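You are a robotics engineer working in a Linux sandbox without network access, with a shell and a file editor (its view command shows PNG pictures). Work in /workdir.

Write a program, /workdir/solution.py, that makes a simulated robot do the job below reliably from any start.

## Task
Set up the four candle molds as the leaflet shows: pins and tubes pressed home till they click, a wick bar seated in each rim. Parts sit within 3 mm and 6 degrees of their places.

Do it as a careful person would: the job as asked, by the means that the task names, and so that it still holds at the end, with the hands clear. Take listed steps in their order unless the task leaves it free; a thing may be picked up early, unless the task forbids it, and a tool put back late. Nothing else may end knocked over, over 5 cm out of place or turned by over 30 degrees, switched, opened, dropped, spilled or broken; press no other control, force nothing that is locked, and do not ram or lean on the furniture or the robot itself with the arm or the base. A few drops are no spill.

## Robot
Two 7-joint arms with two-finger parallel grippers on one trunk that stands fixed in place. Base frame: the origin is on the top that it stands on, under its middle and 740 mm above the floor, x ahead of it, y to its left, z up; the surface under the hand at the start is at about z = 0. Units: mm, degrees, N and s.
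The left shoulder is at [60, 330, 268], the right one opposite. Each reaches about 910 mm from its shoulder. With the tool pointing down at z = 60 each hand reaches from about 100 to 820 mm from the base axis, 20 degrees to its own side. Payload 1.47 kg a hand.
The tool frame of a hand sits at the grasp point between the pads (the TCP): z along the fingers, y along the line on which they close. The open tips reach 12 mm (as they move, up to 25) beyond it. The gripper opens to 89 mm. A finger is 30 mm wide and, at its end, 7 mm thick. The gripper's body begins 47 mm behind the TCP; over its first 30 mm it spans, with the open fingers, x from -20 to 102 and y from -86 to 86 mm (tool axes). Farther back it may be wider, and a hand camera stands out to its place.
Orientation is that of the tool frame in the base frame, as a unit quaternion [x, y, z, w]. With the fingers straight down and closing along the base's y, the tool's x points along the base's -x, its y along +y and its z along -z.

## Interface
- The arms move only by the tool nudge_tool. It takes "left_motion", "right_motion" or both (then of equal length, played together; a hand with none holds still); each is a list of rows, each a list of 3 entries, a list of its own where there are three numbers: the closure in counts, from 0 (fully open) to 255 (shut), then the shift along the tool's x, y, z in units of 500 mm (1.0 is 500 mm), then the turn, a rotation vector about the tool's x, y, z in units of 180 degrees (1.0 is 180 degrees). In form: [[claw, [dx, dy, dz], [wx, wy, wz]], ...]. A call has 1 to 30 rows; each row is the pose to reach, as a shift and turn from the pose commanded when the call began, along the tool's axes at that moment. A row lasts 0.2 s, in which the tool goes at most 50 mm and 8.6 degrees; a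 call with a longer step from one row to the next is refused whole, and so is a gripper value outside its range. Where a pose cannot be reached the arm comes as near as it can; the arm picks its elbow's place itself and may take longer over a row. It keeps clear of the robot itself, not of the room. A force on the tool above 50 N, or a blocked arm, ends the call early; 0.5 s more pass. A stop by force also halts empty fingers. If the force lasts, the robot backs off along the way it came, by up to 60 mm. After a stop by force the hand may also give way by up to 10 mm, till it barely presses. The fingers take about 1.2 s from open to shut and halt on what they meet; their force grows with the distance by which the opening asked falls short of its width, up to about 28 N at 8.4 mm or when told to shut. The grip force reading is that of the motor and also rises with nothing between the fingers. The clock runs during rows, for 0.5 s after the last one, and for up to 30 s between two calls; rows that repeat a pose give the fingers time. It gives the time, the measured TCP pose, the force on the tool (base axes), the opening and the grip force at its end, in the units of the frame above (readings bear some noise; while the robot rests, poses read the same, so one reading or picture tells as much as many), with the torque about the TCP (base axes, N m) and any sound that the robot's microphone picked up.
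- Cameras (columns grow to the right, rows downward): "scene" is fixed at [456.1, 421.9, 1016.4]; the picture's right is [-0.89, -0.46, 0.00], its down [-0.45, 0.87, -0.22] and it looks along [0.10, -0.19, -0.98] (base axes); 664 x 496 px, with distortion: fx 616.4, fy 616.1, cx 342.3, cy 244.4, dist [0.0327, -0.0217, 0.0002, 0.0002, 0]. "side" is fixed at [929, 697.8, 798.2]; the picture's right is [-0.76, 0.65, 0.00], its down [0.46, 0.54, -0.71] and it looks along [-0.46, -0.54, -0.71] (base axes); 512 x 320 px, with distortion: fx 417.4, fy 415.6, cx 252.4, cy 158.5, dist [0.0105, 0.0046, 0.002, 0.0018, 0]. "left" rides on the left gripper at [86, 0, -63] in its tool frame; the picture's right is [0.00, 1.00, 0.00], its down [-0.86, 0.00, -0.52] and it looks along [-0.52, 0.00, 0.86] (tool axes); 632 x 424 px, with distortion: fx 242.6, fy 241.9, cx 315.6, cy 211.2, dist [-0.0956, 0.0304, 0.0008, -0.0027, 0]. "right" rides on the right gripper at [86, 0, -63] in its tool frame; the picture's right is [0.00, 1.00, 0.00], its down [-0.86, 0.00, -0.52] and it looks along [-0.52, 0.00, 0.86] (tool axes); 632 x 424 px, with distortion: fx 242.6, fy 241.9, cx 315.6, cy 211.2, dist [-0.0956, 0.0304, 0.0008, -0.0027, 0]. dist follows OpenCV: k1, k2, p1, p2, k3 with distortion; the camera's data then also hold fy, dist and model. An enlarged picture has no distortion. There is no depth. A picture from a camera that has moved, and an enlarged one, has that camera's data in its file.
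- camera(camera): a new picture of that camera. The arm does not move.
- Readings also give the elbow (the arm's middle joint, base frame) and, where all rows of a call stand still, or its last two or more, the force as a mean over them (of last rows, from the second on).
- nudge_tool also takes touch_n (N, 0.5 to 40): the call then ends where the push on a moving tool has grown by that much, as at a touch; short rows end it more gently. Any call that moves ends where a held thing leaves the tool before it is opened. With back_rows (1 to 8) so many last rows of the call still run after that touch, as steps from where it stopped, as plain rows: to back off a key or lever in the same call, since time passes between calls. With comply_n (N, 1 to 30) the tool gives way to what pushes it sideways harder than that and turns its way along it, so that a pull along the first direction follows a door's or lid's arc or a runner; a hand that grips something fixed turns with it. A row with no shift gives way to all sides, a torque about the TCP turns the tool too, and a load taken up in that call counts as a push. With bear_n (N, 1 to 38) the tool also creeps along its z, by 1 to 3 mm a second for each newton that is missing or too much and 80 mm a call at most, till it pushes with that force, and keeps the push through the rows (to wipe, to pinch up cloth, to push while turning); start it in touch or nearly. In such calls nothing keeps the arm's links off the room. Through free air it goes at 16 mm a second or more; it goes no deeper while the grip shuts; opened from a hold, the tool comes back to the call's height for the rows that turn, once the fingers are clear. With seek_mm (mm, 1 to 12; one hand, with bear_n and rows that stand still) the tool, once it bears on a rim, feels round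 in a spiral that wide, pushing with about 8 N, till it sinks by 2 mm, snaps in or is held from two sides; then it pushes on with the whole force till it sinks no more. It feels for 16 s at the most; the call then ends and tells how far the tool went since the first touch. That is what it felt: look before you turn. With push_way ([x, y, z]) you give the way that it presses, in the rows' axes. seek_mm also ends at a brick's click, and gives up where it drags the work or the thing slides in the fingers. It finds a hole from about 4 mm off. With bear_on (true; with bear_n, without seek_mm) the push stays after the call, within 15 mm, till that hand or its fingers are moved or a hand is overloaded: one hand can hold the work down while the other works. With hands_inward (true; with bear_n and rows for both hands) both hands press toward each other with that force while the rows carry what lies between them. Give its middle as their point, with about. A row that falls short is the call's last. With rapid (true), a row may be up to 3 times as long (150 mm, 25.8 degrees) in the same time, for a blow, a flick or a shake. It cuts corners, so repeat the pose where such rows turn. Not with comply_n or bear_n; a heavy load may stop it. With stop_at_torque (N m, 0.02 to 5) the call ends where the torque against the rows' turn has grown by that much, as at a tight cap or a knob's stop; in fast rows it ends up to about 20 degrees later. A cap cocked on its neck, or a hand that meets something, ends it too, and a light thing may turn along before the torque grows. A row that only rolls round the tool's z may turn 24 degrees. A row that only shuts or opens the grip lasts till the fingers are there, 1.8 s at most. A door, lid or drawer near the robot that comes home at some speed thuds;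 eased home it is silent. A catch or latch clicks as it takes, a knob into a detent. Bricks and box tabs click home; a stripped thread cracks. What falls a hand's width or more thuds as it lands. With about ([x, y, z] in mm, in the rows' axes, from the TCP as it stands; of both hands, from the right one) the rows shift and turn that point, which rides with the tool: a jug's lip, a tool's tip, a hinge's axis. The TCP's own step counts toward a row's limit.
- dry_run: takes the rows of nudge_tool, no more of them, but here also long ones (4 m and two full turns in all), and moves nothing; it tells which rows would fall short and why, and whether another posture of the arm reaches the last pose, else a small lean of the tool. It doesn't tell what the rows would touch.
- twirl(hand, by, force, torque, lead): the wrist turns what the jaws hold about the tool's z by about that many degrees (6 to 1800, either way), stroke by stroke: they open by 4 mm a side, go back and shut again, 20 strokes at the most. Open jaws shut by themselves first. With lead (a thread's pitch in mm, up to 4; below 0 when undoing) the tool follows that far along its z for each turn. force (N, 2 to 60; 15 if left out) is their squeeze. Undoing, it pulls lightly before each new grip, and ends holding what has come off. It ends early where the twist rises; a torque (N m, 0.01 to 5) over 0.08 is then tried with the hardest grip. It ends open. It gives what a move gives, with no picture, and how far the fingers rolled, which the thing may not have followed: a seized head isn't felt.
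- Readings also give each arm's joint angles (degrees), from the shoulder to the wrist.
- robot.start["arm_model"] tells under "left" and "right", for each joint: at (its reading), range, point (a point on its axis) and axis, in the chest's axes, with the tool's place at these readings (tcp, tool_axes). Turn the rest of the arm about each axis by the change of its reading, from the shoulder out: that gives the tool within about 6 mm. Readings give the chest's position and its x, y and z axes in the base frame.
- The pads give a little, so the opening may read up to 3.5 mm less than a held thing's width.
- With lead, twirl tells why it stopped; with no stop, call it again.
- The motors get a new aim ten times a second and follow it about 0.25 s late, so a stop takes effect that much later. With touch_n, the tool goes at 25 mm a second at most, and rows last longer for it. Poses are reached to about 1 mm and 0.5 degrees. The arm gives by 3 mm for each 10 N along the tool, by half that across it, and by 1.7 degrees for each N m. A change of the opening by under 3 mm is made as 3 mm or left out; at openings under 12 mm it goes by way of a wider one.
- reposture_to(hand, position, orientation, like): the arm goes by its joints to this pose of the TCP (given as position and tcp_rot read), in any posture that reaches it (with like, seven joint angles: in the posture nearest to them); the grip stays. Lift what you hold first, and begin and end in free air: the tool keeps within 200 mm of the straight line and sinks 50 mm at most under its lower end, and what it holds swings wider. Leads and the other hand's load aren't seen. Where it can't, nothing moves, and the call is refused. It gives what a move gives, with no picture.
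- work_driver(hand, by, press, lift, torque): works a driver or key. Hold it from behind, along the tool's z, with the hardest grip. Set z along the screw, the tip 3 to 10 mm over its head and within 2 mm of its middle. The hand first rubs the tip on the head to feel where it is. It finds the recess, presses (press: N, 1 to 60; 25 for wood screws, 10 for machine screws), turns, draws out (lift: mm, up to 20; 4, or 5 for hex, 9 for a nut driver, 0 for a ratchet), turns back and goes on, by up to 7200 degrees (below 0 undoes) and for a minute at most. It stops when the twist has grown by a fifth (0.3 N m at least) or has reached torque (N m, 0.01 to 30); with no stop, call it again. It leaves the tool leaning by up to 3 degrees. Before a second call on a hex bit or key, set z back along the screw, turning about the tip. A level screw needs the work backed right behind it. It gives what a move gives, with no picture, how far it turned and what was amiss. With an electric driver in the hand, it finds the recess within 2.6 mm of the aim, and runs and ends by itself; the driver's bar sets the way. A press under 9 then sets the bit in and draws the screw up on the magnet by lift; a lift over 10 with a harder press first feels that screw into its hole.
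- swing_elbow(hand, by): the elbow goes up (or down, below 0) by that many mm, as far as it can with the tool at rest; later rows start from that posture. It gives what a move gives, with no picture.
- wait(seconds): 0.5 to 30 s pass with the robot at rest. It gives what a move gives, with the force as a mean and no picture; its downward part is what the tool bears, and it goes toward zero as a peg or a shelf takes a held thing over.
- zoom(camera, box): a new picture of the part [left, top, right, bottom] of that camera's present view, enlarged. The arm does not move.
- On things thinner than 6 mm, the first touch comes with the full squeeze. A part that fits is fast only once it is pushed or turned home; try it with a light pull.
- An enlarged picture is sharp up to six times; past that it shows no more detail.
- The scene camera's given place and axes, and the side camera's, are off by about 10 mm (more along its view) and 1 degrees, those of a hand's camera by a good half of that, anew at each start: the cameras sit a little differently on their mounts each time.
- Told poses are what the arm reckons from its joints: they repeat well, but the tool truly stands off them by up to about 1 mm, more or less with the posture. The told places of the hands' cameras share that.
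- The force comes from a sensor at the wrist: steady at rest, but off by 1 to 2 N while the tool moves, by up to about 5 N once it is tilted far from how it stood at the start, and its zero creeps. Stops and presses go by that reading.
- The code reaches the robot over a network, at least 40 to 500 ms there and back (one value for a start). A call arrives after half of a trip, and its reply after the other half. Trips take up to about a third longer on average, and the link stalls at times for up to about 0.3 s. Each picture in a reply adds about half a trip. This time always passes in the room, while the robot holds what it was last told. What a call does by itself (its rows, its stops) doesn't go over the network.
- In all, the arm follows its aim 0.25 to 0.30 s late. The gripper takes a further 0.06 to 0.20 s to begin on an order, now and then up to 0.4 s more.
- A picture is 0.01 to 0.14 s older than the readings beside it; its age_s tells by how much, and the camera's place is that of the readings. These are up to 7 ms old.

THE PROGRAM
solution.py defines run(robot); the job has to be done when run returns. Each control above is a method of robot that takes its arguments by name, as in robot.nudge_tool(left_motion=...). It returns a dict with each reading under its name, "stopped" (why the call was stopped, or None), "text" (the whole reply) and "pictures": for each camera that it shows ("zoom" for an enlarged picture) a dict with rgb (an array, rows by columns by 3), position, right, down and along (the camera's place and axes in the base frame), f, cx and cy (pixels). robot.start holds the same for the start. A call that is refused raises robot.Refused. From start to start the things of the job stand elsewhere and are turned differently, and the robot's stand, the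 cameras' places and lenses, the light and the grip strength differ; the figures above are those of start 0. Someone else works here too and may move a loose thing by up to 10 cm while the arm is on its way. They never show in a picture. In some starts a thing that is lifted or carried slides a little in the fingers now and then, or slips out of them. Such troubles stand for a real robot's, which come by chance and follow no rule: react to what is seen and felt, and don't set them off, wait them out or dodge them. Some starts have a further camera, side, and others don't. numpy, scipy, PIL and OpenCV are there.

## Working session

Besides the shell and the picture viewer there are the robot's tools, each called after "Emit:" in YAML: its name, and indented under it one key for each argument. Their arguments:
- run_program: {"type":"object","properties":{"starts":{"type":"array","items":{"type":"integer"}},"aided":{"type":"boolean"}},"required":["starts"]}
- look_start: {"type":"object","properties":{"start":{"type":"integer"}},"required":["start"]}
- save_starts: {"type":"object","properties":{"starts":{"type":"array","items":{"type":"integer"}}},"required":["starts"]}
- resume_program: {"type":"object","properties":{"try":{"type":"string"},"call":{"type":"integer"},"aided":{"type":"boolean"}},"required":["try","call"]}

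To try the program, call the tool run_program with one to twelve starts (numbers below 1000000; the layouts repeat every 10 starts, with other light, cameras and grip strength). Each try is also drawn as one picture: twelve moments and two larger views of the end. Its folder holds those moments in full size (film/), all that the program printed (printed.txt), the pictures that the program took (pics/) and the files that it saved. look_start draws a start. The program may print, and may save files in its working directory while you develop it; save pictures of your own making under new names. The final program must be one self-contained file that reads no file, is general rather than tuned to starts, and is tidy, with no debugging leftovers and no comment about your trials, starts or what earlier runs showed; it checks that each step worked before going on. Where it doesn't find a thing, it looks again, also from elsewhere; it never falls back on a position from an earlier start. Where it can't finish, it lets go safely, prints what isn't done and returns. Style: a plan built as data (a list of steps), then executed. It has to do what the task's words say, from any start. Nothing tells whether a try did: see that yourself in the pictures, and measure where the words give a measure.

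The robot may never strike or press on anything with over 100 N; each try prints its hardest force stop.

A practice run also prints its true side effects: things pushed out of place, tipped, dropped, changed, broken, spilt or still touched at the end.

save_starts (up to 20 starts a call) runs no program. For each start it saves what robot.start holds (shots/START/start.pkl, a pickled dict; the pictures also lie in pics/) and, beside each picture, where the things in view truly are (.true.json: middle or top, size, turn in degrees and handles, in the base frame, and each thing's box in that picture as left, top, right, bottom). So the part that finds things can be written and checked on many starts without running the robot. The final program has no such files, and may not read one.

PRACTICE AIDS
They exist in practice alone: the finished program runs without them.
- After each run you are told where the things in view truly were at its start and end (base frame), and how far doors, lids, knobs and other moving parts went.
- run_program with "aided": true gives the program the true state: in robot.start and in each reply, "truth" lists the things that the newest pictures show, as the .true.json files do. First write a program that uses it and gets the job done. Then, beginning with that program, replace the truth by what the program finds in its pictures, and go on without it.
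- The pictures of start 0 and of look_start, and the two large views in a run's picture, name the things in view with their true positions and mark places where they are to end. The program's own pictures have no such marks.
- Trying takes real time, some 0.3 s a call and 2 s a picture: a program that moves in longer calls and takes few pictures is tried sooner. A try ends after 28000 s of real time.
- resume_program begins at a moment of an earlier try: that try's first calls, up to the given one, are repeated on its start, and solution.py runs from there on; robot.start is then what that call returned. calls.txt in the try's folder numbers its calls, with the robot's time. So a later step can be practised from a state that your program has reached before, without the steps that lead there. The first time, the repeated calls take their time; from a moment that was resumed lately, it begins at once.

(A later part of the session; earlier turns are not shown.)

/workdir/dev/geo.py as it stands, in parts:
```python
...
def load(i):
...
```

```bash
cd /workdir && cat dev/exp4.py | head -120; cat dev/geo.py | head -60; ls; ls runs | tail -15; python3 -c "
import sys; sys.path.insert(0,'dev')
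import geo
for i in range(10):
    print('L',i)
    for t in geo.load(i):
        if 'pin' in t['name'] and 'block' not in t['name'] or 'base' in t['name']: continue
        print('   ',t['name'],t['centre'],t.get('size'),t['yaw'],t['tilt'])
"
```

```text
import numpy as np
from scipy.spatial.transform import Rotation as Rot
SH={'left':np.array([60.,330,268]),'right':np.array([60.,-330,268])}
SG={'left':np.array([-1.,1,-1,1,-1,1,-1]),'right':np.ones(7)}
LO=np.array([-175.,-116,-175,-3,-175,-95,-175]); HI=np.array([175.,118,175,181,175,178,175])
OFF=np.array([[0,0,0],[0,0,0],[52.5,0,293],[-77.5,0,342.5],[0,0,0],[-76,0,97],[0,0,149.8]])
def rz(a):
    c,s=np.cos(a),np.sin(a); o=np.zeros(np.shape(a)+(3,3)); o[...,0,0]=c;o[...,0,1]=-s;o[...,1,0]=s;o[...,1,1]=c;o[...,2,2]=1; return o
def ry(a):
    c,s=np.cos(a),np.sin(a); o=np.zeros(np.shape(a)+(3,3)); o[...,0,0]=c;o[...,0,2]=s;o[...,2,0]=-s;o[...,2,2]=c;o[...,1,1]=1; return o
FLIP=np.diag([-1.,-1,1])
def frames(h,q):
    a=np.radians(np.asarray(q,float))*SG[h]
    R=np.broadcast_to(np.eye(3),a.shape[:-1]+(3,3)); p=np.broadcast_to(SH[h],a.shape[:-1]+(3,))
    Ps,Rs=[],[]
    for j in range(7):
        R=R@(rz if j%2==0 else ry)(a[...,j]); Ps.append(p); Rs.append(R); p=p+R@OFF[j]
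    Ps.append(p); Rs.append(R@FLIP)
    return np.stack(Ps,-2),np.stack(Rs,-3)
def fk(h,q):
    P,R=frames(h,q); return P[...,7,:],R[...,7,:,:]
def jac(h,q):
    P,R=frames(h,q)
    ax=np.stack([R[...,j,:,2 if j%2==0 else 1]*SG[h][j] for j in range(7)],-2)
    return np.concatenate([np.cross(ax,P[...,7:8,:]-P[...,:7,:]),ax],-1).swapaxes(-1,-2),P[...,7,:],R[...,7,:,:]
def track(h,q,p1,R1,n=20,W=None):
    q=np.array(q,float); p0,R0=fk(h,q); w=Rot.from_matrix(R1@R0.T).as_rotvec()
    W=np.ones(7) if W is None else W
    for i in range(1,n+1):
        pt=p0+(p1-p0)*i/n; Rt=Rot.from_rotvec(w*i/n).as_matrix()@R0
        for k in range(3):
            J,p,R=jac(h,q); e=np.r_[pt-p,Rot.from_matrix(Rt@R.T).as_rotvec()]
            q=q+np.degrees(W*(np.linalg.pinv(J*W)@e))
    return q
def ik(h,p,R,q7=np.arange(-172,173,4.)):
    a7=np.radians(q7)*SG[h][6]
    R6=R@FLIP@rz(-a7); W=p-R[:,2]*OFF[6,2]-R6@OFF[5]-SH[h]
    d=np.linalg.norm(W,axis=1); l1=np.linalg.norm(OFF[2]); l2=np.linalg.norm(OFF[3])
    c=(d*d-l1*l1-l2*l2)/(2*l1*l2); ok=np.abs(c)<=1
    R6,W,d,c,a7=R6[ok],W[ok],d[ok],c[ok],a7[ok]
    a4=np.arccos(c)+np.arctan2(OFF[2,0],OFF[2,2])-np.arctan2(OFF[3,0],OFF[3,2])
    v=OFF[2]+ry(a4)@OFF[3]; th=np.arctan2(v[:,0],v[:,2]); n=W/d[:,None]; b=a4-th
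    y6=R6[:,:,1]; yn=(y6*n).sum(1); e1=y6-yn[:,None]*n; m=np.linalg.norm(e1,axis=1)+1e-9; e1/=m[:,None]; e2=np.cross(n,e1)
    cs=-np.cos(b)*yn/(np.sin(b)*m); out=[]
    for s in (1,-1):
        ok=np.abs(cs)<=1; sn=s*np.sqrt(np.clip(1-cs*cs,0,1))
        x=cs[:,None]*e1+sn[:,None]*e2
        R3=np.stack([x,np.cross(n,x),n],-1)@ry(-th)
        M=(R3@ry(a4)).swapaxes(1,2)@R6
        a5=np.arctan2(-M[:,0,1],M[:,1,1]); a6=np.arctan2(-M[:,2,0],M[:,2,2])
        for t in (1,-1):
            a2=t*np.arccos(np.clip(R3[:,2,2],-1,1)); a1=np.arctan2(t*R3[:,1,2],t*R3[:,0,2]); a3=np.arctan2(t*R3[:,2,1],-t*R3[:,2,0])
            q=np.degrees(np.stack([a1,a2,a3,a4,a5,a6,a7],1))*SG[h]
            out.append(q[ok&((q>=LO)&(q<=HI)).all(1)])
    return np.concatenate(out)
import numpy as np, cv2, pickle, json
from scipy.spatial.transform import Rotation as Rot
LOG=open('log.txt','w')
def log(*a):
    print(*a,file=LOG); LOG.flush()
def proj(p,P):
    d=np.asarray(P,float)-p['position']
    x=(d@p['right'])/(d@p['along']); y=(d@p['down'])/(d@p['along'])
    if 'dist' in p:
        k1,k2,p1,p2,k3=p['dist']; r=x*x+y*y; g=1+k1*r+k2*r*r
        x,y=x*g+2*p1*x*y+p2*(r+2*x*x), y*g+p1*(r+2*y*y)+2*p2*x*y
    return np.array([p['cx']+p['f']*x, p['cy']+p.get('fy',p['f'])*y])
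def down(yaw=0,tilt=0):
    return Rot.from_euler('z',yaw,degrees=True).as_matrix()@np.diag([-1.,1,-1])@Rot.from_euler('y',tilt,degrees=True).as_matrix()
class B:
    def __init__(s,robot):
        s.r=robot; s.last=robot.start; s.claw={'left':0,'right':0}; s.pics=dict(robot.start['pictures'])
    def pose(s,h): return np.array(s.last[h+'_position']),Rot.from_quat(s.last[h+'_tcp_rot']).as_matrix()
    def do(s,name,**k):
        o=getattr(s.r,name)(**k)
        if 'left_position' in o: s.last=o
        s.pics.update(o.get('pictures',{}))
        s.n=getattr(s,'n',0)+1
        h=k.get('hand') or ('left' if 'left_motion' in k else 'right' if 'right_motion' in k else None)
        if h and 'left_position' in o:
            ex=[l for l in o['text'].split('\n') if not l.startswith(('left_','right_','chest','t:','truth','stops so')) and 'joints allow' not in l]
            log(s.n,name,{a:b for a,b in k.items() if 'motion' not in a and a not in('hand','like','position','orientation')},o[h+'_position'],'F',o[h+'_wrist_force'],'w',o[h+'_gripper_width'],o[h+'_finger_force'],ex)
        if o.get('pictures'): s.shots=getattr(s,'shots',[])+[(s.n,k.get('camera'),o['pictures'],{a:b for a,b in s.last.items() if a not in('pictures','text')},o.get('truth'))]
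        return o
    def move(s,h,p,R=None,claw=None,step=40,hold=0,**k):
        if not hasattr(s,'cmd'): s.cmd={}
        p0,R0=s.cmd.get(h) or s.pose(h)
        if R is None:R=R0
        if claw is not None:s.claw[h]=claw
        p=np.array(p,float)
        d=R0.T@(p-p0); w=Rot.from_matrix(R0.T@R).as_rotvec(degrees=True)
        n=int(max(1,np.ceil(np.linalg.norm(d)/step),np.ceil(np.linalg.norm(w)/8)))
        rows=[[s.claw[h],(d*min(i,n)/n/500).tolist(),(w*min(i,n)/n/180).tolist()] for i in range(1,n+1+hold)]
        o=s.do('nudge_tool',**{h+'_motion':rows},**k)
        s.cmd[h]=(p,R) if not o['stopped'] else s.pose(h)
        pm,Rm=s.pose(h); log('      err',(pm-p).round(1),Rot.from_matrix(Rm@R.T).as_rotvec(degrees=True).round(2))
        return o
    def grip(s,h,c):
        s.claw[h]=c
        return s.do('nudge_tool',**{h+'_motion':[[c,[0,0,0],[0,0,0]]]})
    def zoomat(s,cam,P,r,fresh=True):
        if fresh: s.do('camera',camera=cam)
        p=s.pics[cam]; c=proj(p,P); H,W=p['rgb'].shape[:2]
        rr=r*p['f']/((np.array(P)-p['position'])@p['along'])
        box=[int(max(0,c[0]-rr)),int(max(0,c[1]-rr*H/W)),int(min(W,c[0]+rr)),int(min(H,c[1]+rr*H/W))]
        return s.do('zoom',camera=cam,box=box)['pictures']['zoom']

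def goto(b,h,p,R):
    s=ik(h,np.array(p,float),R); q=np.array(b.last[h+'_joint angles'])
    P,_=frames(h,s); cost=np.linalg.norm((s-q)*[1,1,1,1,1,1,.2],axis=1)*2-P[:,3,2]*.6+np.maximum(0,np.abs(s)-150).sum(1)*3
    k=s[np.argmin(cost)]; log(q,k.round())
    b.cmd=getattr(b,'cmd',{}); b.cmd[h]=(np.array(p,float),R)
    return b.do('reposture_to',hand=h,position=[float(x) for x in p],orientation=Rot.from_matrix(R).as_quat().tolist(),like=k.tolist())
def truth(b,name,near=None):
    o=b.do('camera',camera='side')
    for t in o['truth']:
        if name in t['name'] and (near is None or np.hypot(t['centre'][0]-near[0],t['centre'][1]-near[1])<30): log('   T',t['name'],t['centre'],t['yaw'],t['tilt'],t['foot_top_z'])
def run(robot):
    b=B(robot); h='left'
    b.claw[h]=170
import sys,json; sys.path.insert(0,'/workdir/dev')
from kin import *
LINK=np.array([(0,0,0,-110,60),(0,0,0,-50,60),(0,0,5,0,58),
(1,0,-45,0,56),(1,0,-88,0,54),(1,0,-88,60,46),(1,0,-75,115,46),(1,0,-30,135,48),(1,0,0,150,52),
(2,0,0,195,48),(2,25,-10,245,44),(2,52.5,-10,293,50),
(3,0,30,0,48),(3,0,68,0,46),(3,-35,68,45,44),(3,-65,62,90,44),(3,-77.5,10,100,48),(3,-77.5,0,150,46),
(4,0,0,-150,44),(4,0,30,-110,32),(4,0,55,-70,30),(4,0,60,-35,34),(4,0,55,0,42),
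(5,0,-5,0,44),(5,-40,0,0,44),(5,-76,0,-20,46),(5,-76,0,20,44),(5,-76,0,60,44),(5,-76,0,95,44)],float)
def tip(w): return float(np.interp(w,[0,25,46,60,75,89],[24.3,24.5,23,20.5,17,12]))
def hand(w):
    t=tip(w); o=[]
    for s in (1,-1):
        for x in (-11,11):
            o+=[(x,s*(w/2+4),t-4,4.5),(x*.7,s*(w/2+8),t-17,8.5),(x*.7,s*(w/2+8),t-33,8.5)]
        o+=[(0,s*(w/2+14),t-52,16),(0,s*(w/4+47),t-80,19),(0,s*22,-82,34),(0,s*22,-120,36)]
    o+=[(-45,0,-98,24),(96,0,-85,28),(55,0,-112,15)]
    return np.array(o,float)
def spheres(h,q,tool):
    P,R=frames(h,q); j=LINK[:,0].astype(int)
    a=P[...,j,:]+np.einsum('...sij,sj->...si',R[...,j,:,:],LINK[:,1:4])
    b=P[...,7:8,:]+tool[:,:3]@R[...,7,:,:].swapaxes(-1,-2)
    return np.concatenate([a,b],-2),np.r_[LINK[:,4],tool[:,3]]
def sdf(ob,X):
    c,R,half,rnd=ob; d=np.abs((X-c)@R)
    d=np.stack([np.hypot(d[...,0],d[...,1])-half[0],d[...,2]-half[2]],-1) if rnd else d-half
    return np.linalg.norm(np.maximum(d,0),axis=-1)+np.minimum(d.max(-1),0)
def Z(a): return rz(np.radians(a))
def Y(a): return ry(np.radians(a))
def load(i):
    T={}
    for cam in ('scene','side','left','right'):
        for k in (i,i+10):
            try: th=json.load(open(f'/workdir/shots/{k}/pics/000_{cam}.true.json'))['things']
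            except FileNotFoundError: continue
            for t in th:
                if not any(n==t['name'] and np.linalg.norm(np.subtract(c,t['centre']))<8 for n,c in T): T[t['name'],tuple(t['centre'])]=t
    return list(T.values())
def world(T):
    W={'table':(np.array([0,0,-500.]),np.eye(3),np.array([3000,3000,500.]),False),'pole':(np.array([0,0,500.]),np.eye(3),np.array([60,60,500.]),True)}
    rack=[t for t in T if t['name']=='mold rack'][0]; board=[t for t in T if t['name']=='work board'][0]
    d=np.subtract(board['centre'],rack['centre'])[:2]; v=np.r_[d/np.linalg.norm(d),0]; u=np.cross(v,[0,0,1]); F=np.c_[u,v,[0,0,1]]; o=np.r_[rack['centre'][:2],0]
    W['board']=(o+F@[0,50,4],F,np.array([380,150,4.]),False); W['rack']=(o+F@[0,0,22],F,np.array([160,45,14.]),False)
    W['block']=(o+F@[-275,-34,21],F,np.array([80,15,13.]),False); W['pins']=(o+F@[-275,-34,66],F,np.array([62,4,58.]),False)
    for k,t in enumerate(T):
        c=np.array(t['centre'])
        if 'leaflet' in t['name']:
            L=Z(t['yaw']); n=-L[:,1]; s=np.array([0,0,265])-n*135; s/=np.linalg.norm(s)
            W['leaflet']=(np.r_[c[:2],132.5]+n*28.5,np.c_[L[:,0],np.cross(s,L[:,0]),s],np.array([210,3,149.]),False)
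        if 'tube' in t['name']:
            W[f'tube{k}']=(c,Z(t['yaw']+90)@Y(90),np.array([23,23,t['size'][2]/2]),True)
        if 'bar' in t['name']: W[f'bar{k}']=(c,Z(t['yaw']),np.array([28,9,9.]),False)
    return W,o,F
dev
pics
runs
shots
solution.py
start0
011_start0
012_start0
013_start10
014_start10
015_start6
017_start20
017_start21
017_start22
017_start23
017_start24
017_start25
017_start26
017_start27
017_start28
017_start29
L 0
    wick bar [351.0, 257.0, 15.0] [56.0, 18.0, 14.0] 41.0 0
    wick bar [247.0, 325.0, 15.0] [56.0, 18.0, 14.0] 56.0 0
    wick bar [410.0, 373.0, 9.0] [56.0, 18.0, 14.0] -16.0 90
    wick bar [283.0, 155.0, 15.0] [56.0, 18.0, 14.0] -155.0 0
    short mold tube [487.0, 287.0, 31.0] [47.0, 46.0, 60.0] 106.0 90
    tall mold tube [833.0, 58.0, 31.0] [47.0, 46.0, 90.0] -90.0 90
    tall mold tube [825.0, 187.0, 31.0] [47.0, 46.0, 90.0] 20.0 90
    short mold tube [708.0, 258.0, 31.0] [47.0, 46.0, 60.0] -167.0 90
    candle mold leaflet [544.0, -103.0, 133.0] [420.0, 193.0, 265.0] -174.0 0
    mold rack [550.0, 152.0, 22.0] [320.0, 90.0, 28.0] 180.0 0
    work board [550.0, 202.0, 17.0] [760.0, 300.0, 34.0] 180.0 0
L 1
    wick bar [344.0, -186.0, 15.0] [56.0, 18.0, 14.0] -153.0 0
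    wick bar [453.0, 100.0, 15.0] [56.0, 18.0, 14.0] 9.0 0
    wick bar [547.0, -23.0, 15.0] [56.0, 18.0, 14.0] 112.0 0
    wick bar [257.0, -26.0, 9.0] [56.0, 18.0, 14.0] -114.0 90
    short mold tube [789.0, -328.0, 31.0] [47.0, 46.0, 60.0] 42.0 90
    tall mold tube [711.0, -565.0, 31.0] [47.0, 46.0, 90.0] -70.0 90
    tall mold tube [646.0, -498.0, 31.0] [47.0, 46.0, 90.0] 6.0 90
    short mold tube [851.0, -378.0, 31.0] [47.0, 46.0, 60.0] 135.0 90
    candle mold leaflet [395.0, -515.0, 133.0] [420.0, 193.0, 265.0] 133.0 0
    work board [602.0, -246.0, 17.0] [760.0, 300.0, 34.0] 135.0 0
    mold rack [567.0, -282.0, 22.0] [320.0, 90.0, 28.0] 135.0 0
L 2
    wick bar [520.0, -88.0, 14.0] [56.0, 18.0, 14.0] -122.0 23
    wick bar [315.0, 96.0, 9.0] [56.0, 18.0, 14.0] 66.0 8
    wick bar [544.0, -284.0, 15.0] [56.0, 18.0, 14.0] 155.0 0
    wick bar [330.0, -15.0, 15.0] [56.0, 18.0, 14.0] -20.0 0
    short mold tube [573.0, -495.0, 31.0] [47.0, 46.0, 60.0] -42.0 90
    tall mold tube [648.0, -419.0, 31.0] [47.0, 46.0, 90.0] 35.0 90
    tall mold tube [766.0, -371.0, 31.0] [47.0, 46.0, 90.0] -110.0 90
    short mold tube [864.0, -472.0, 28.0] [47.0, 46.0, 60.0] -127.0 79
    mold rack [461.0, -317.0, 22.0] [320.0, 90.0, 28.0] 135.0 0
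    work board [496.0, -281.0, 17.0] [760.0, 300.0, 34.0] 135.0 0
    candle mold leaflet [277.0, -524.0, 133.0] [420.0, 193.0, 265.0] 144.0 0
L 3
    wick bar [433.0, -262.0, 15.0] [56.0, 18.0, 14.0] 133.0 0
    wick bar [385.0, -98.0, 15.0] [56.0, 18.0, 14.0] 132.0 0
    wick bar [344.0, -196.0, 15.0] [56.0, 18.0, 14.0] 157.0 0
    wick bar [641.0, -151.0, 15.0] [56.0, 18.0, 14.0] -88.0 0
    short mold tube [816.0, -424.0, 31.0] [47.0, 46.0, 60.0] -35.0 90
    tall mold tube [919.0, -318.0, 28.0] [47.0, 46.0, 90.0] -70.0 82
    tall mold tube [718.0, -551.0, 31.0] [47.0, 46.0, 90.0] 178.0 90
    short mold tube [832.0, -265.0, 31.0] [47.0, 46.0, 60.0] 149.0 90
    candle mold leaflet [408.0, -528.0, 133.0] [420.0, 193.0, 265.0] 146.0 0
    work board [602.0, -246.0, 17.0] [760.0, 300.0, 34.0] 135.0 0
    mold rack [567.0, -282.0, 22.0] [320.0, 90.0, 28.0] 135.0 0
L 4
    wick bar [538.0, -93.0, 12.0] [56.0, 18.0, 14.0] 23.0 16
    wick bar [325.0, -112.0, 15.0] [56.0, 18.0, 14.0] 60.0 0
    wick bar [578.0, -200.0, 15.0] [56.0, 18.0, 14.0] 170.0 0
    wick bar [180.0, -159.0, 15.0] [56.0, 18.0, 14.0] -161.0 0
    short mold tube [702.0, -414.0, 31.0] [47.0, 46.0, 60.0] 50.0 90
    tall mold tube [654.0, -306.0, 31.0] [47.0, 46.0, 90.0] -158.0 90
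    tall mold tube [791.0, -337.0, 28.0] [47.0, 46.0, 90.0] 144.0 99
    short mold tube [727.0, -622.0, 31.0] [47.0, 46.0, 60.0] 113.0 90
    candle mold leaflet [294.0, -555.0, 133.0] [420.0, 193.0, 265.0] 122.0 0
    mold rack [496.0, -352.0, 22.0] [320.0, 90.0, 28.0] 135.0 0
    work board [532.0, -317.0, 17.0] [760.0, 300.0, 34.0] 135.0 0
L 5
    wick bar [605.0, -55.0, 15.0] [56.0, 18.0, 14.0] -80.0 0
    wick bar [283.0, -112.0, 15.0] [56.0, 18.0, 14.0] -113.0 0
    wick bar [591.0, -184.0, 15.0] [56.0, 18.0, 14.0] 94.0 0
    wick bar [451.0, 98.0, 9.0] [56.0, 18.0, 14.0] 120.0 7
    short mold tube [857.0, -451.0, 31.0] [47.0, 46.0, 60.0] 155.0 90
    tall mold tube [736.0, -551.0, 31.0] [47.0, 46.0, 90.0] 179.0 90
    tall mold tube [733.0, -229.0, 31.0] [47.0, 46.0, 90.0] 78.0 90
    short mold tube [915.0, -365.0, 31.0] [47.0, 46.0, 60.0] -169.0 90
    candle mold leaflet [377.0, -446.0, 133.0] [420.0, 193.0, 265.0] 132.0 0
    mold rack [602.0, -317.0, 22.0] [320.0, 90.0, 28.0] 135.0 0
    work board [638.0, -282.0, 17.0] [760.0, 300.0, 34.0] 135.0 0
L 6
    wick bar [249.0, 144.0, 15.0] [56.0, 18.0, 14.0] 179.0 0
    wick bar [152.0, 246.0, 9.0] [56.0, 18.0, 14.0] 54.0 6
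    wick bar [572.0, 254.0, 15.0] [56.0, 18.0, 14.0] -31.0 0
    wick bar [500.0, 78.0, 15.0] [56.0, 18.0, 14.0] 163.0 0
    short mold tube [902.0, 149.0, 31.0] [47.0, 46.0, 60.0] -145.0 90
    tall mold tube [652.0, 308.0, 31.0] [47.0, 46.0, 90.0] -136.0 90
    tall mold tube [759.0, 334.0, 31.0] [47.0, 46.0, 90.0] 153.0 90
    short mold tube [798.0, 76.0, 31.0] [47.0, 46.0, 60.0] -152.0 90
    candle mold leaflet [493.0, -131.0, 133.0] [420.0, 193.0, 265.0] 176.0 0
    mold rack [550.0, 152.0, 22.0] [320.0, 90.0, 28.0] 180.0 0
    work board [550.0, 202.0, 17.0] [760.0, 300.0, 34.0] 180.0 0
L 7
    wick bar [418.0, -26.0, 15.0] [56.0, 18.0, 14.0] -65.0 0
    wick bar [423.0, -110.0, 15.0] [56.0, 18.0, 14.0] -110.0 0
    wick bar [346.0, -197.0, 15.0] [56.0, 18.0, 14.0] 177.0 0
    wick bar [639.0, -56.0, 12.0] [56.0, 18.0, 14.0] 83.0 18
    short mold tube [930.0, -372.0, 31.0] [47.0, 46.0, 60.0] -38.0 90
    tall mold tube [761.0, -575.0, 31.0] [47.0, 46.0, 90.0] 112.0 90
    tall mold tube [648.0, -232.0, 31.0] [47.0, 46.0, 90.0] 13.0 90
    short mold tube [836.0, -451.0, 31.0] [47.0, 46.0, 60.0] -158.0 90
    candle mold leaflet [455.0, -492.0, 133.0] [420.0, 193.0, 265.0] 133.0 0
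    mold rack [567.0, -282.0, 22.0] [320.0, 90.0, 28.0] 135.0 0
    work board [602.0, -246.0, 17.0] [760.0, 300.0, 34.0] 135.0 0
L 8
    wick bar [639.0, -110.0, 15.0] [56.0, 18.0, 14.0] 139.0 0
    wick bar [414.0, -214.0, 12.0] [56.0, 18.0, 14.0] 41.0 18
    wick bar [692.0, -59.0, 15.0] [56.0, 18.0, 14.0] 174.0 0
    wick bar [509.0, 120.0, 15.0] [56.0, 18.0, 14.0] -11.0 0
    short mold tube [733.0, -506.0, 31.0] [47.0, 46.0, 60.0] 156.0 90
    tall mold tube [851.0, -427.0, 31.0] [47.0, 46.0, 90.0] -167.0 90
    tall mold tube [938.0, -335.0, 31.0] [47.0, 46.0, 90.0] -129.0 90
    short mold tube [742.0, -231.0, 31.0] [47.0, 46.0, 60.0] 96.0 90
    candle mold leaflet [419.0, -472.0, 133.0] [420.0, 193.0, 265.0] 140.0 0
    work board [638.0, -211.0, 17.0] [760.0, 300.0, 34.0] 135.0 0
    mold rack [602.0, -246.0, 22.0] [320.0, 90.0, 28.0] 135.0 0
L 9
    wick bar [570.0, 94.0, 7.0] [56.0, 18.0, 14.0] -37.0 0
    wick bar [346.0, -1.0, 15.0] [56.0, 18.0, 14.0] -42.0 0
    wick bar [517.0, -322.0, 11.0] [56.0, 18.0, 14.0] 105.0 34
    wick bar [585.0, -16.0, 15.0] [56.0, 18.0, 14.0] -68.0 0
    short mold tube [722.0, -190.0, 31.0] [47.0, 46.0, 60.0] 24.0 90
    tall mold tube [604.0, -399.0, 30.0] [47.0, 46.0, 90.0] -41.0 99
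    tall mold tube [837.0, -229.0, 31.0] [47.0, 46.0, 90.0] 77.0 90
    short mold tube [931.0, -398.0, 29.0] [47.0, 46.0, 60.0] 61.0 103
    mold rack [567.0, -211.0, 22.0] [320.0, 90.0, 28.0] 135.0 0
    work board [602.0, -175.0, 17.0] [760.0, 300.0, 34.0] 135.0 0
    candle mold leaflet [453.0, -483.0, 133.0] [420.0, 193.0, 265.0] 133.0 0
```

View /workdir/start0/pics/000_scene.png

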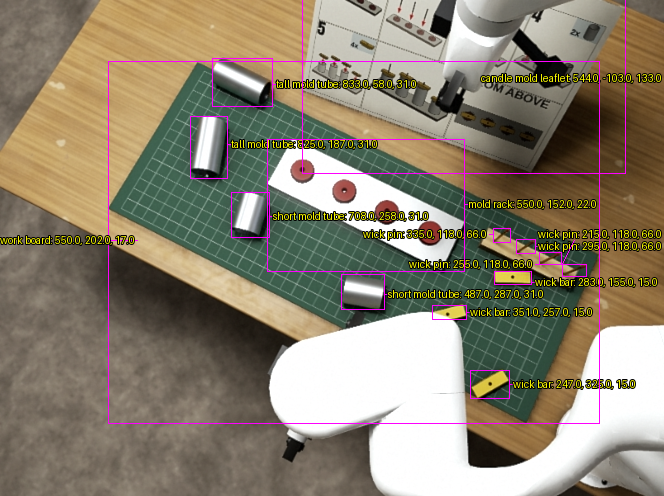

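```bash
cd /workdir && sed -n 60,140p dev/exp4.py; ls start0/pics shots/0; python3 -c "
import pickle
s=pickle.load(open('shots/0/start.pkl','rb')); print(s.keys()); print(s['text'][:1500])"; grep -n -i -E "snap|heard|stopp" runs/01[0-5]*/log.txt | cut -c1-330 | head -30
```

```text
    print(*a,file=LOG); LOG.flush()
def proj(p,P):
    d=np.asarray(P,float)-p['position']
    x=(d@p['right'])/(d@p['along']); y=(d@p['down'])/(d@p['along'])
    if 'dist' in p:
        k1,k2,p1,p2,k3=p['dist']; r=x*x+y*y; g=1+k1*r+k2*r*r
        x,y=x*g+2*p1*x*y+p2*(r+2*x*x), y*g+p1*(r+2*y*y)+2*p2*x*y
    return np.array([p['cx']+p['f']*x, p['cy']+p.get('fy',p['f'])*y])
def down(yaw=0,tilt=0):
    return Rot.from_euler('z',yaw,degrees=True).as_matrix()@np.diag([-1.,1,-1])@Rot.from_euler('y',tilt,degrees=True).as_matrix()
class B:
    def __init__(s,robot):
        s.r=robot; s.last=robot.start; s.claw={'left':0,'right':0}; s.pics=dict(robot.start['pictures'])
    def pose(s,h): return np.array(s.last[h+'_position']),Rot.from_quat(s.last[h+'_tcp_rot']).as_matrix()
    def do(s,name,**k):
        o=getattr(s.r,name)(**k)
        if 'left_position' in o: s.last=o
        s.pics.update(o.get('pictures',{}))
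        s.n=getattr(s,'n',0)+1
        h=k.get('hand') or ('left' if 'left_motion' in k else 'right' if 'right_motion' in k else None)
        if h and 'left_position' in o:
            ex=[l for l in o['text'].split('\n') if not l.startswith(('left_','right_','chest','t:','truth','stops so')) and 'joints allow' not in l]
            log(s.n,name,{a:b for a,b in k.items() if 'motion' not in a and a not in('hand','like','position','orientation')},o[h+'_position'],'F',o[h+'_wrist_force'],'w',o[h+'_gripper_width'],o[h+'_finger_force'],ex)
        if o.get('pictures'): s.shots=getattr(s,'shots',[])+[(s.n,k.get('camera'),o['pictures'],{a:b for a,b in s.last.items() if a not in('pictures','text')},o.get('truth'))]
        return o
    def move(s,h,p,R=None,claw=None,step=40,hold=0,**k):
        if not hasattr(s,'cmd'): s.cmd={}
        p0,R0=s.cmd.get(h) or s.pose(h)
        if R is None:R=R0
        if claw is not None:s.claw[h]=claw
        p=np.array(p,float)
        d=R0.T@(p-p0); w=Rot.from_matrix(R0.T@R).as_rotvec(degrees=True)
        n=int(max(1,np.ceil(np.linalg.norm(d)/step),np.ceil(np.linalg.norm(w)/8)))
        rows=[[s.claw[h],(d*min(i,n)/n/500).tolist(),(w*min(i,n)/n/180).tolist()] for i in range(1,n+1+hold)]
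        o=s.do('nudge_tool',**{h+'_motion':rows},**k)
        s.cmd[h]=(p,R) if not o['stopped'] else s.pose(h)
        pm,Rm=s.pose(h); log('      err',(pm-p).round(1),Rot.from_matrix(Rm@R.T).as_rotvec(degrees=True).round(2))
        return o
    def grip(s,h,c):
        s.claw[h]=c
        return s.do('nudge_tool',**{h+'_motion':[[c,[0,0,0],[0,0,0]]]})
    def zoomat(s,cam,P,r,fresh=True):
        if fresh: s.do('camera',camera=cam)
        p=s.pics[cam]; c=proj(p,P); H,W=p['rgb'].shape[:2]
        rr=r*p['f']/((np.array(P)-p['position'])@p['along'])
        box=[int(max(0,c[0]-rr)),int(max(0,c[1]-rr*H/W)),int(min(W,c[0]+rr)),int(min(H,c[1]+rr*H/W))]
        return s.do('zoom',camera=cam,box=box)['pictures']['zoom']

def goto(b,h,p,R):
    s=ik(h,np.array(p,float),R); q=np.array(b.last[h+'_joint angles'])
    P,_=frames(h,s); cost=np.linalg.norm((s-q)*[1,1,1,1,1,1,.2],axis=1)*2-P[:,3,2]*.6+np.maximum(0,np.abs(s)-150).sum(1)*3
    k=s[np.argmin(cost)]; log(q,k.round())
    b.cmd=getattr(b,'cmd',{}); b.cmd[h]=(np.array(p,float),R)
    return b.do('reposture_to',hand=h,position=[float(x) for x in p],orientation=Rot.from_matrix(R).as_quat().tolist(),like=k.tolist())
def truth(b,name,near=None):
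    o=b.do('camera',camera='side')
    for t in o['truth']:
        if name in t['name'] and (near is None or np.hypot(t['centre'][0]-near[0],t['centre'][1]-near[1])<30): log('   T',t['name'],t['centre'],t['yaw'],t['tilt'],t['foot_top_z'])
def run(robot):
    b=B(robot); h='left'
    b.claw[h]=170
    try:
        goto(b,'right',[250,-550,400],down(-60))
        goto(b,h,[335,118,190],down(-90)); b.grip(h,170)
        b.move(h,[335,118,115],hold=2); b.grip(h,255); b.move(h,[335,118,180],step=20); b.move(h,[433,152,180],step=30)
        b.move(h,[433,152,150],step=10,hold=2); b.move(h,[433,152,110],step=5,touch_n=4); b.grip(h,200); b.move(h,[433,152,190]); b.grip(h,255)
        b.move(h,[433,152,140],step=5,touch_n=3); z=b.pose(h)[0][2]
        for i in range(1,8):
            if 'snap' in b.move(h,[433-.8*i,152+.3*i,z-3*i],hold=2)['text']: break
        b.move(h,[433,152,220]); log('-----')
        R=down(103,45); c=np.array([708,258,31.])-R[:,2]*6
        goto(b,h,[650,300,230],down(170)); goto(b,h,c-R[:,2]*70+[0,0,60],R); b.grip(h,0)
        b.move(h,c-R[:,2]*70,hold=2); b.do('camera',camera=h)
        b.move(h,c,step=15,hold=1); b.grip(h,255)
        b.move(h,c+[0,0,120],step=20); b.do('camera',camera=h)
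        for a in np.array([60,120,180])*np.sign(b.last["left_joint angles"][6]):
            R2=R@Rot.from_euler('z',a,degrees=True).as_matrix(); goto(b,h,c+[0,0,120],R2)
        b.move(h,[660,290,150],R2,step=20)
        if b.last['left_gripper_width']<30: return
        b.move(h,[660,290,60],step=20,hold=2); b.do('camera',camera=h)
        truth(b,'short',[660,290])
shots/0:
pics
start.pkl

start0/pics:
000_left.json
000_left.png
000_right.json
000_right.png
000_scene.json
000_scene.png
000_side.json
000_side.png
dict_keys(['stopped', 'text', 't', 'left_position', 'left_tcp_rot', 'left_wrist_force', 'left_wrist_torque', 'left_gripper_width', 'left_finger_force', 'left_joint angles', 'left_elbow', 'right_position', 'right_tcp_rot', 'right_wrist_force', 'right_wrist_torque', 'right_gripper_width', 'right_finger_force', 'right_joint angles', 'right_elbow', 'chest position', 'chest axes', 'pictures', 'arm_model'])
t: 0.0
left_position: [470.4, 435.5, 259.8]
left_tcp_rot: [0.002, 1.0, 0.001, 0.0]
left_wrist_force: [0.0, 0.0, 0.0]
left_wrist_torque: [0.0, 0.0, 0.0]
left_gripper_width: 88.7
left_finger_force: 0.0
left_joint angles: [-74.3, -17.9, 54.0, 121.9, 15.3, 69.4, 152.7]
left_elbow: [84.1, 260.0, 555.8]
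right_position: [491.2, 3.5, 265.2]
right_tcp_rot: [0.0, 1.0, 0.0, 0.0]
right_wrist_force: [0.0, 0.0, 0.0]
right_wrist_torque: [0.0, 0.0, 0.0]
right_gripper_width: 88.7
right_finger_force: 0.0
right_joint angles: [22.2, 14.0, 17.8, 94.0, -4.4, 72.6, -139.3]
right_elbow: [164.9, -270.1, 539.9]
chest position: [-0.0, 0.0, 267.9]
chest axes: [[1.0, 0.0, 0.0], [0.0, 1.0, 0.0], [0.0, 0.0, 1.0]]
runs/011_start0/log.txt:5:5 nudge_tool {'touch_n': 4} [640.3, 300.2, 35.8] F [0.8, -0.9, -1.5] w 0.0 18.1 ["stopped in row 8 (left hand): the force on the tool changed by as much as was asked; the commanded pose now lies on the row's line, as far along as the tool got"]
runs/011_start0/log.txt:22:19 nudge_tool {} [433.1, 151.8, 163.4] F [-0.6, 0.3, -0.2] w 0.0 22.3 ['stops so far: 1, the hardest at 70 N', 'stopped in row 8 (left hand): the force on the tool passed its limit at 70 N (the readings are from after the stop); the commanded pose is now the measured one']
runs/011_start0/log.txt:24:22 nudge_tool {'touch_n': 4} [436.1, 150.8, 163.6] F [-1.8, 1.0, 3.2] w 0.0 21.6 ['stops so far: 1, the hardest at 70 N', "stopped in row 2 (left hand): the force on the tool changed by as much as was asked; the commanded pose now lies on the row's line, as far along as the tool got"]
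runs/011_start0/log.txt:30:27 nudge_tool {'touch_n': 3} [433.2, 151.7, 92.7] F [-0.4, 0.3, 0.8] w 38.4 0.1 ['stops so far: 1, the hardest at 70 N', "stopped in row 26 (left hand): the force on the tool changed by as much as was asked; the commanded pose now lies on the row's line, as far along as the tool got"]
runs/013_start10/log.txt:15:9 nudge_tool {'touch_n': 4} [432.8, 152.4, 132.3] F [-0.3, -0.2, 1.6] w 4.1 26.0 ["stopped in row 6 (left hand): the force on the tool changed by as much as was asked; the commanded pose now lies on the row's line, as far along as the tool got"]
runs/013_start10/log.txt:21:13 nudge_tool {'touch_n': 3} [433.5, 151.3, 164.8] F [0.1, 0.2, 1.1] w 0.0 22.9 ["stopped in row 8 (left hand): the force on the tool changed by as much as was asked; the commanded pose now lies on the row's line, as far along as the tool got"]
runs/013_start10/log.txt:27:16 nudge_tool {} [433.5, 151.5, 163.1] F [-1.7, -0.7, 14.4] w 0.0 21.9 ['heard: snap']
runs/014_start10/log.txt:15:9 nudge_tool {'touch_n': 4} [432.9, 151.7, 132.0] F [-0.2, 0.1, 1.0] w 4.1 25.6 ["stopped in row 6 (left hand): the force on the tool changed by as much as was asked; the commanded pose now lies on the row's line, as far along as the tool got"]
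runs/014_start10/log.txt:21:13 nudge_tool {'touch_n': 3} [433.3, 152.4, 164.9] F [-0.1, -0.2, 0.9] w 0.0 22.1 ["stopped in row 7 (left hand): the force on the tool changed by as much as was asked; the commanded pose now lies on the row's line, as far along as the tool got"]
runs/014_start10/log.txt:27:16 nudge_tool {} [433.2, 152.4, 163.0] F [-0.5, 1.1, 12.7] w 0.0 22.2 ['heard: snap']
runs/014_start10/log.txt:55:34 nudge_tool {'touch_n': 4} [660.7, 290.4, 42.7] F [1.7, 1.5, 1.7] w 46.9 26.9 ["stopped in row 7 (left hand): the force on the tool changed by as much as was asked; the commanded pose now lies on the row's line, as far along as the tool got"]
runs/014_start10/log.txt:74:51 nudge_tool {'touch_n': 4} [433.4, 151.7, 96.9] F [-0.5, 0.2, 1.0] w 45.6 27.1 ["stopped in row 9 (left hand): the force on the tool changed by as much as was asked; the commanded pose now lies on the row's line, as far along as the tool got"]
runs/014_start10/log.txt:81:56 nudge_tool {'touch_n': 3} [432.8, 152.6, 109.8] F [-0.3, 0.3, 1.2] w 38.4 0.1 ["stopped in row 7 (left hand): the force on the tool changed by as much as was asked; the commanded pose now lies on the row's line, as far along as the tool got"]
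runs/014_start10/log.txt:89:60 nudge_tool {} [433.1, 152.0, 108.5] F [-6.6, 2.8, 23.2] w 35.7 4.8 ['heard: snap']
runs/014_start10/log.txt:91:61 nudge_tool {} [430.9, 152.1, 140.4] F [-0.4, 0.2, -0.3] w 37.7 0.0 ['stopped in row 3 (left hand): the held thing left the tool; the commanded pose is now the measured one']
runs/014_start10/log.txt:111:81 nudge_tool {'touch_n': 3} [433.2, 152.1, 111.6] F [-0.2, -0.2, 1.0] w 18.0 27.7 ["stopped in row 7 (left hand): the force on the tool changed by as much as was asked; the commanded pose now lies on the row's line, as far along as the tool got"]
```

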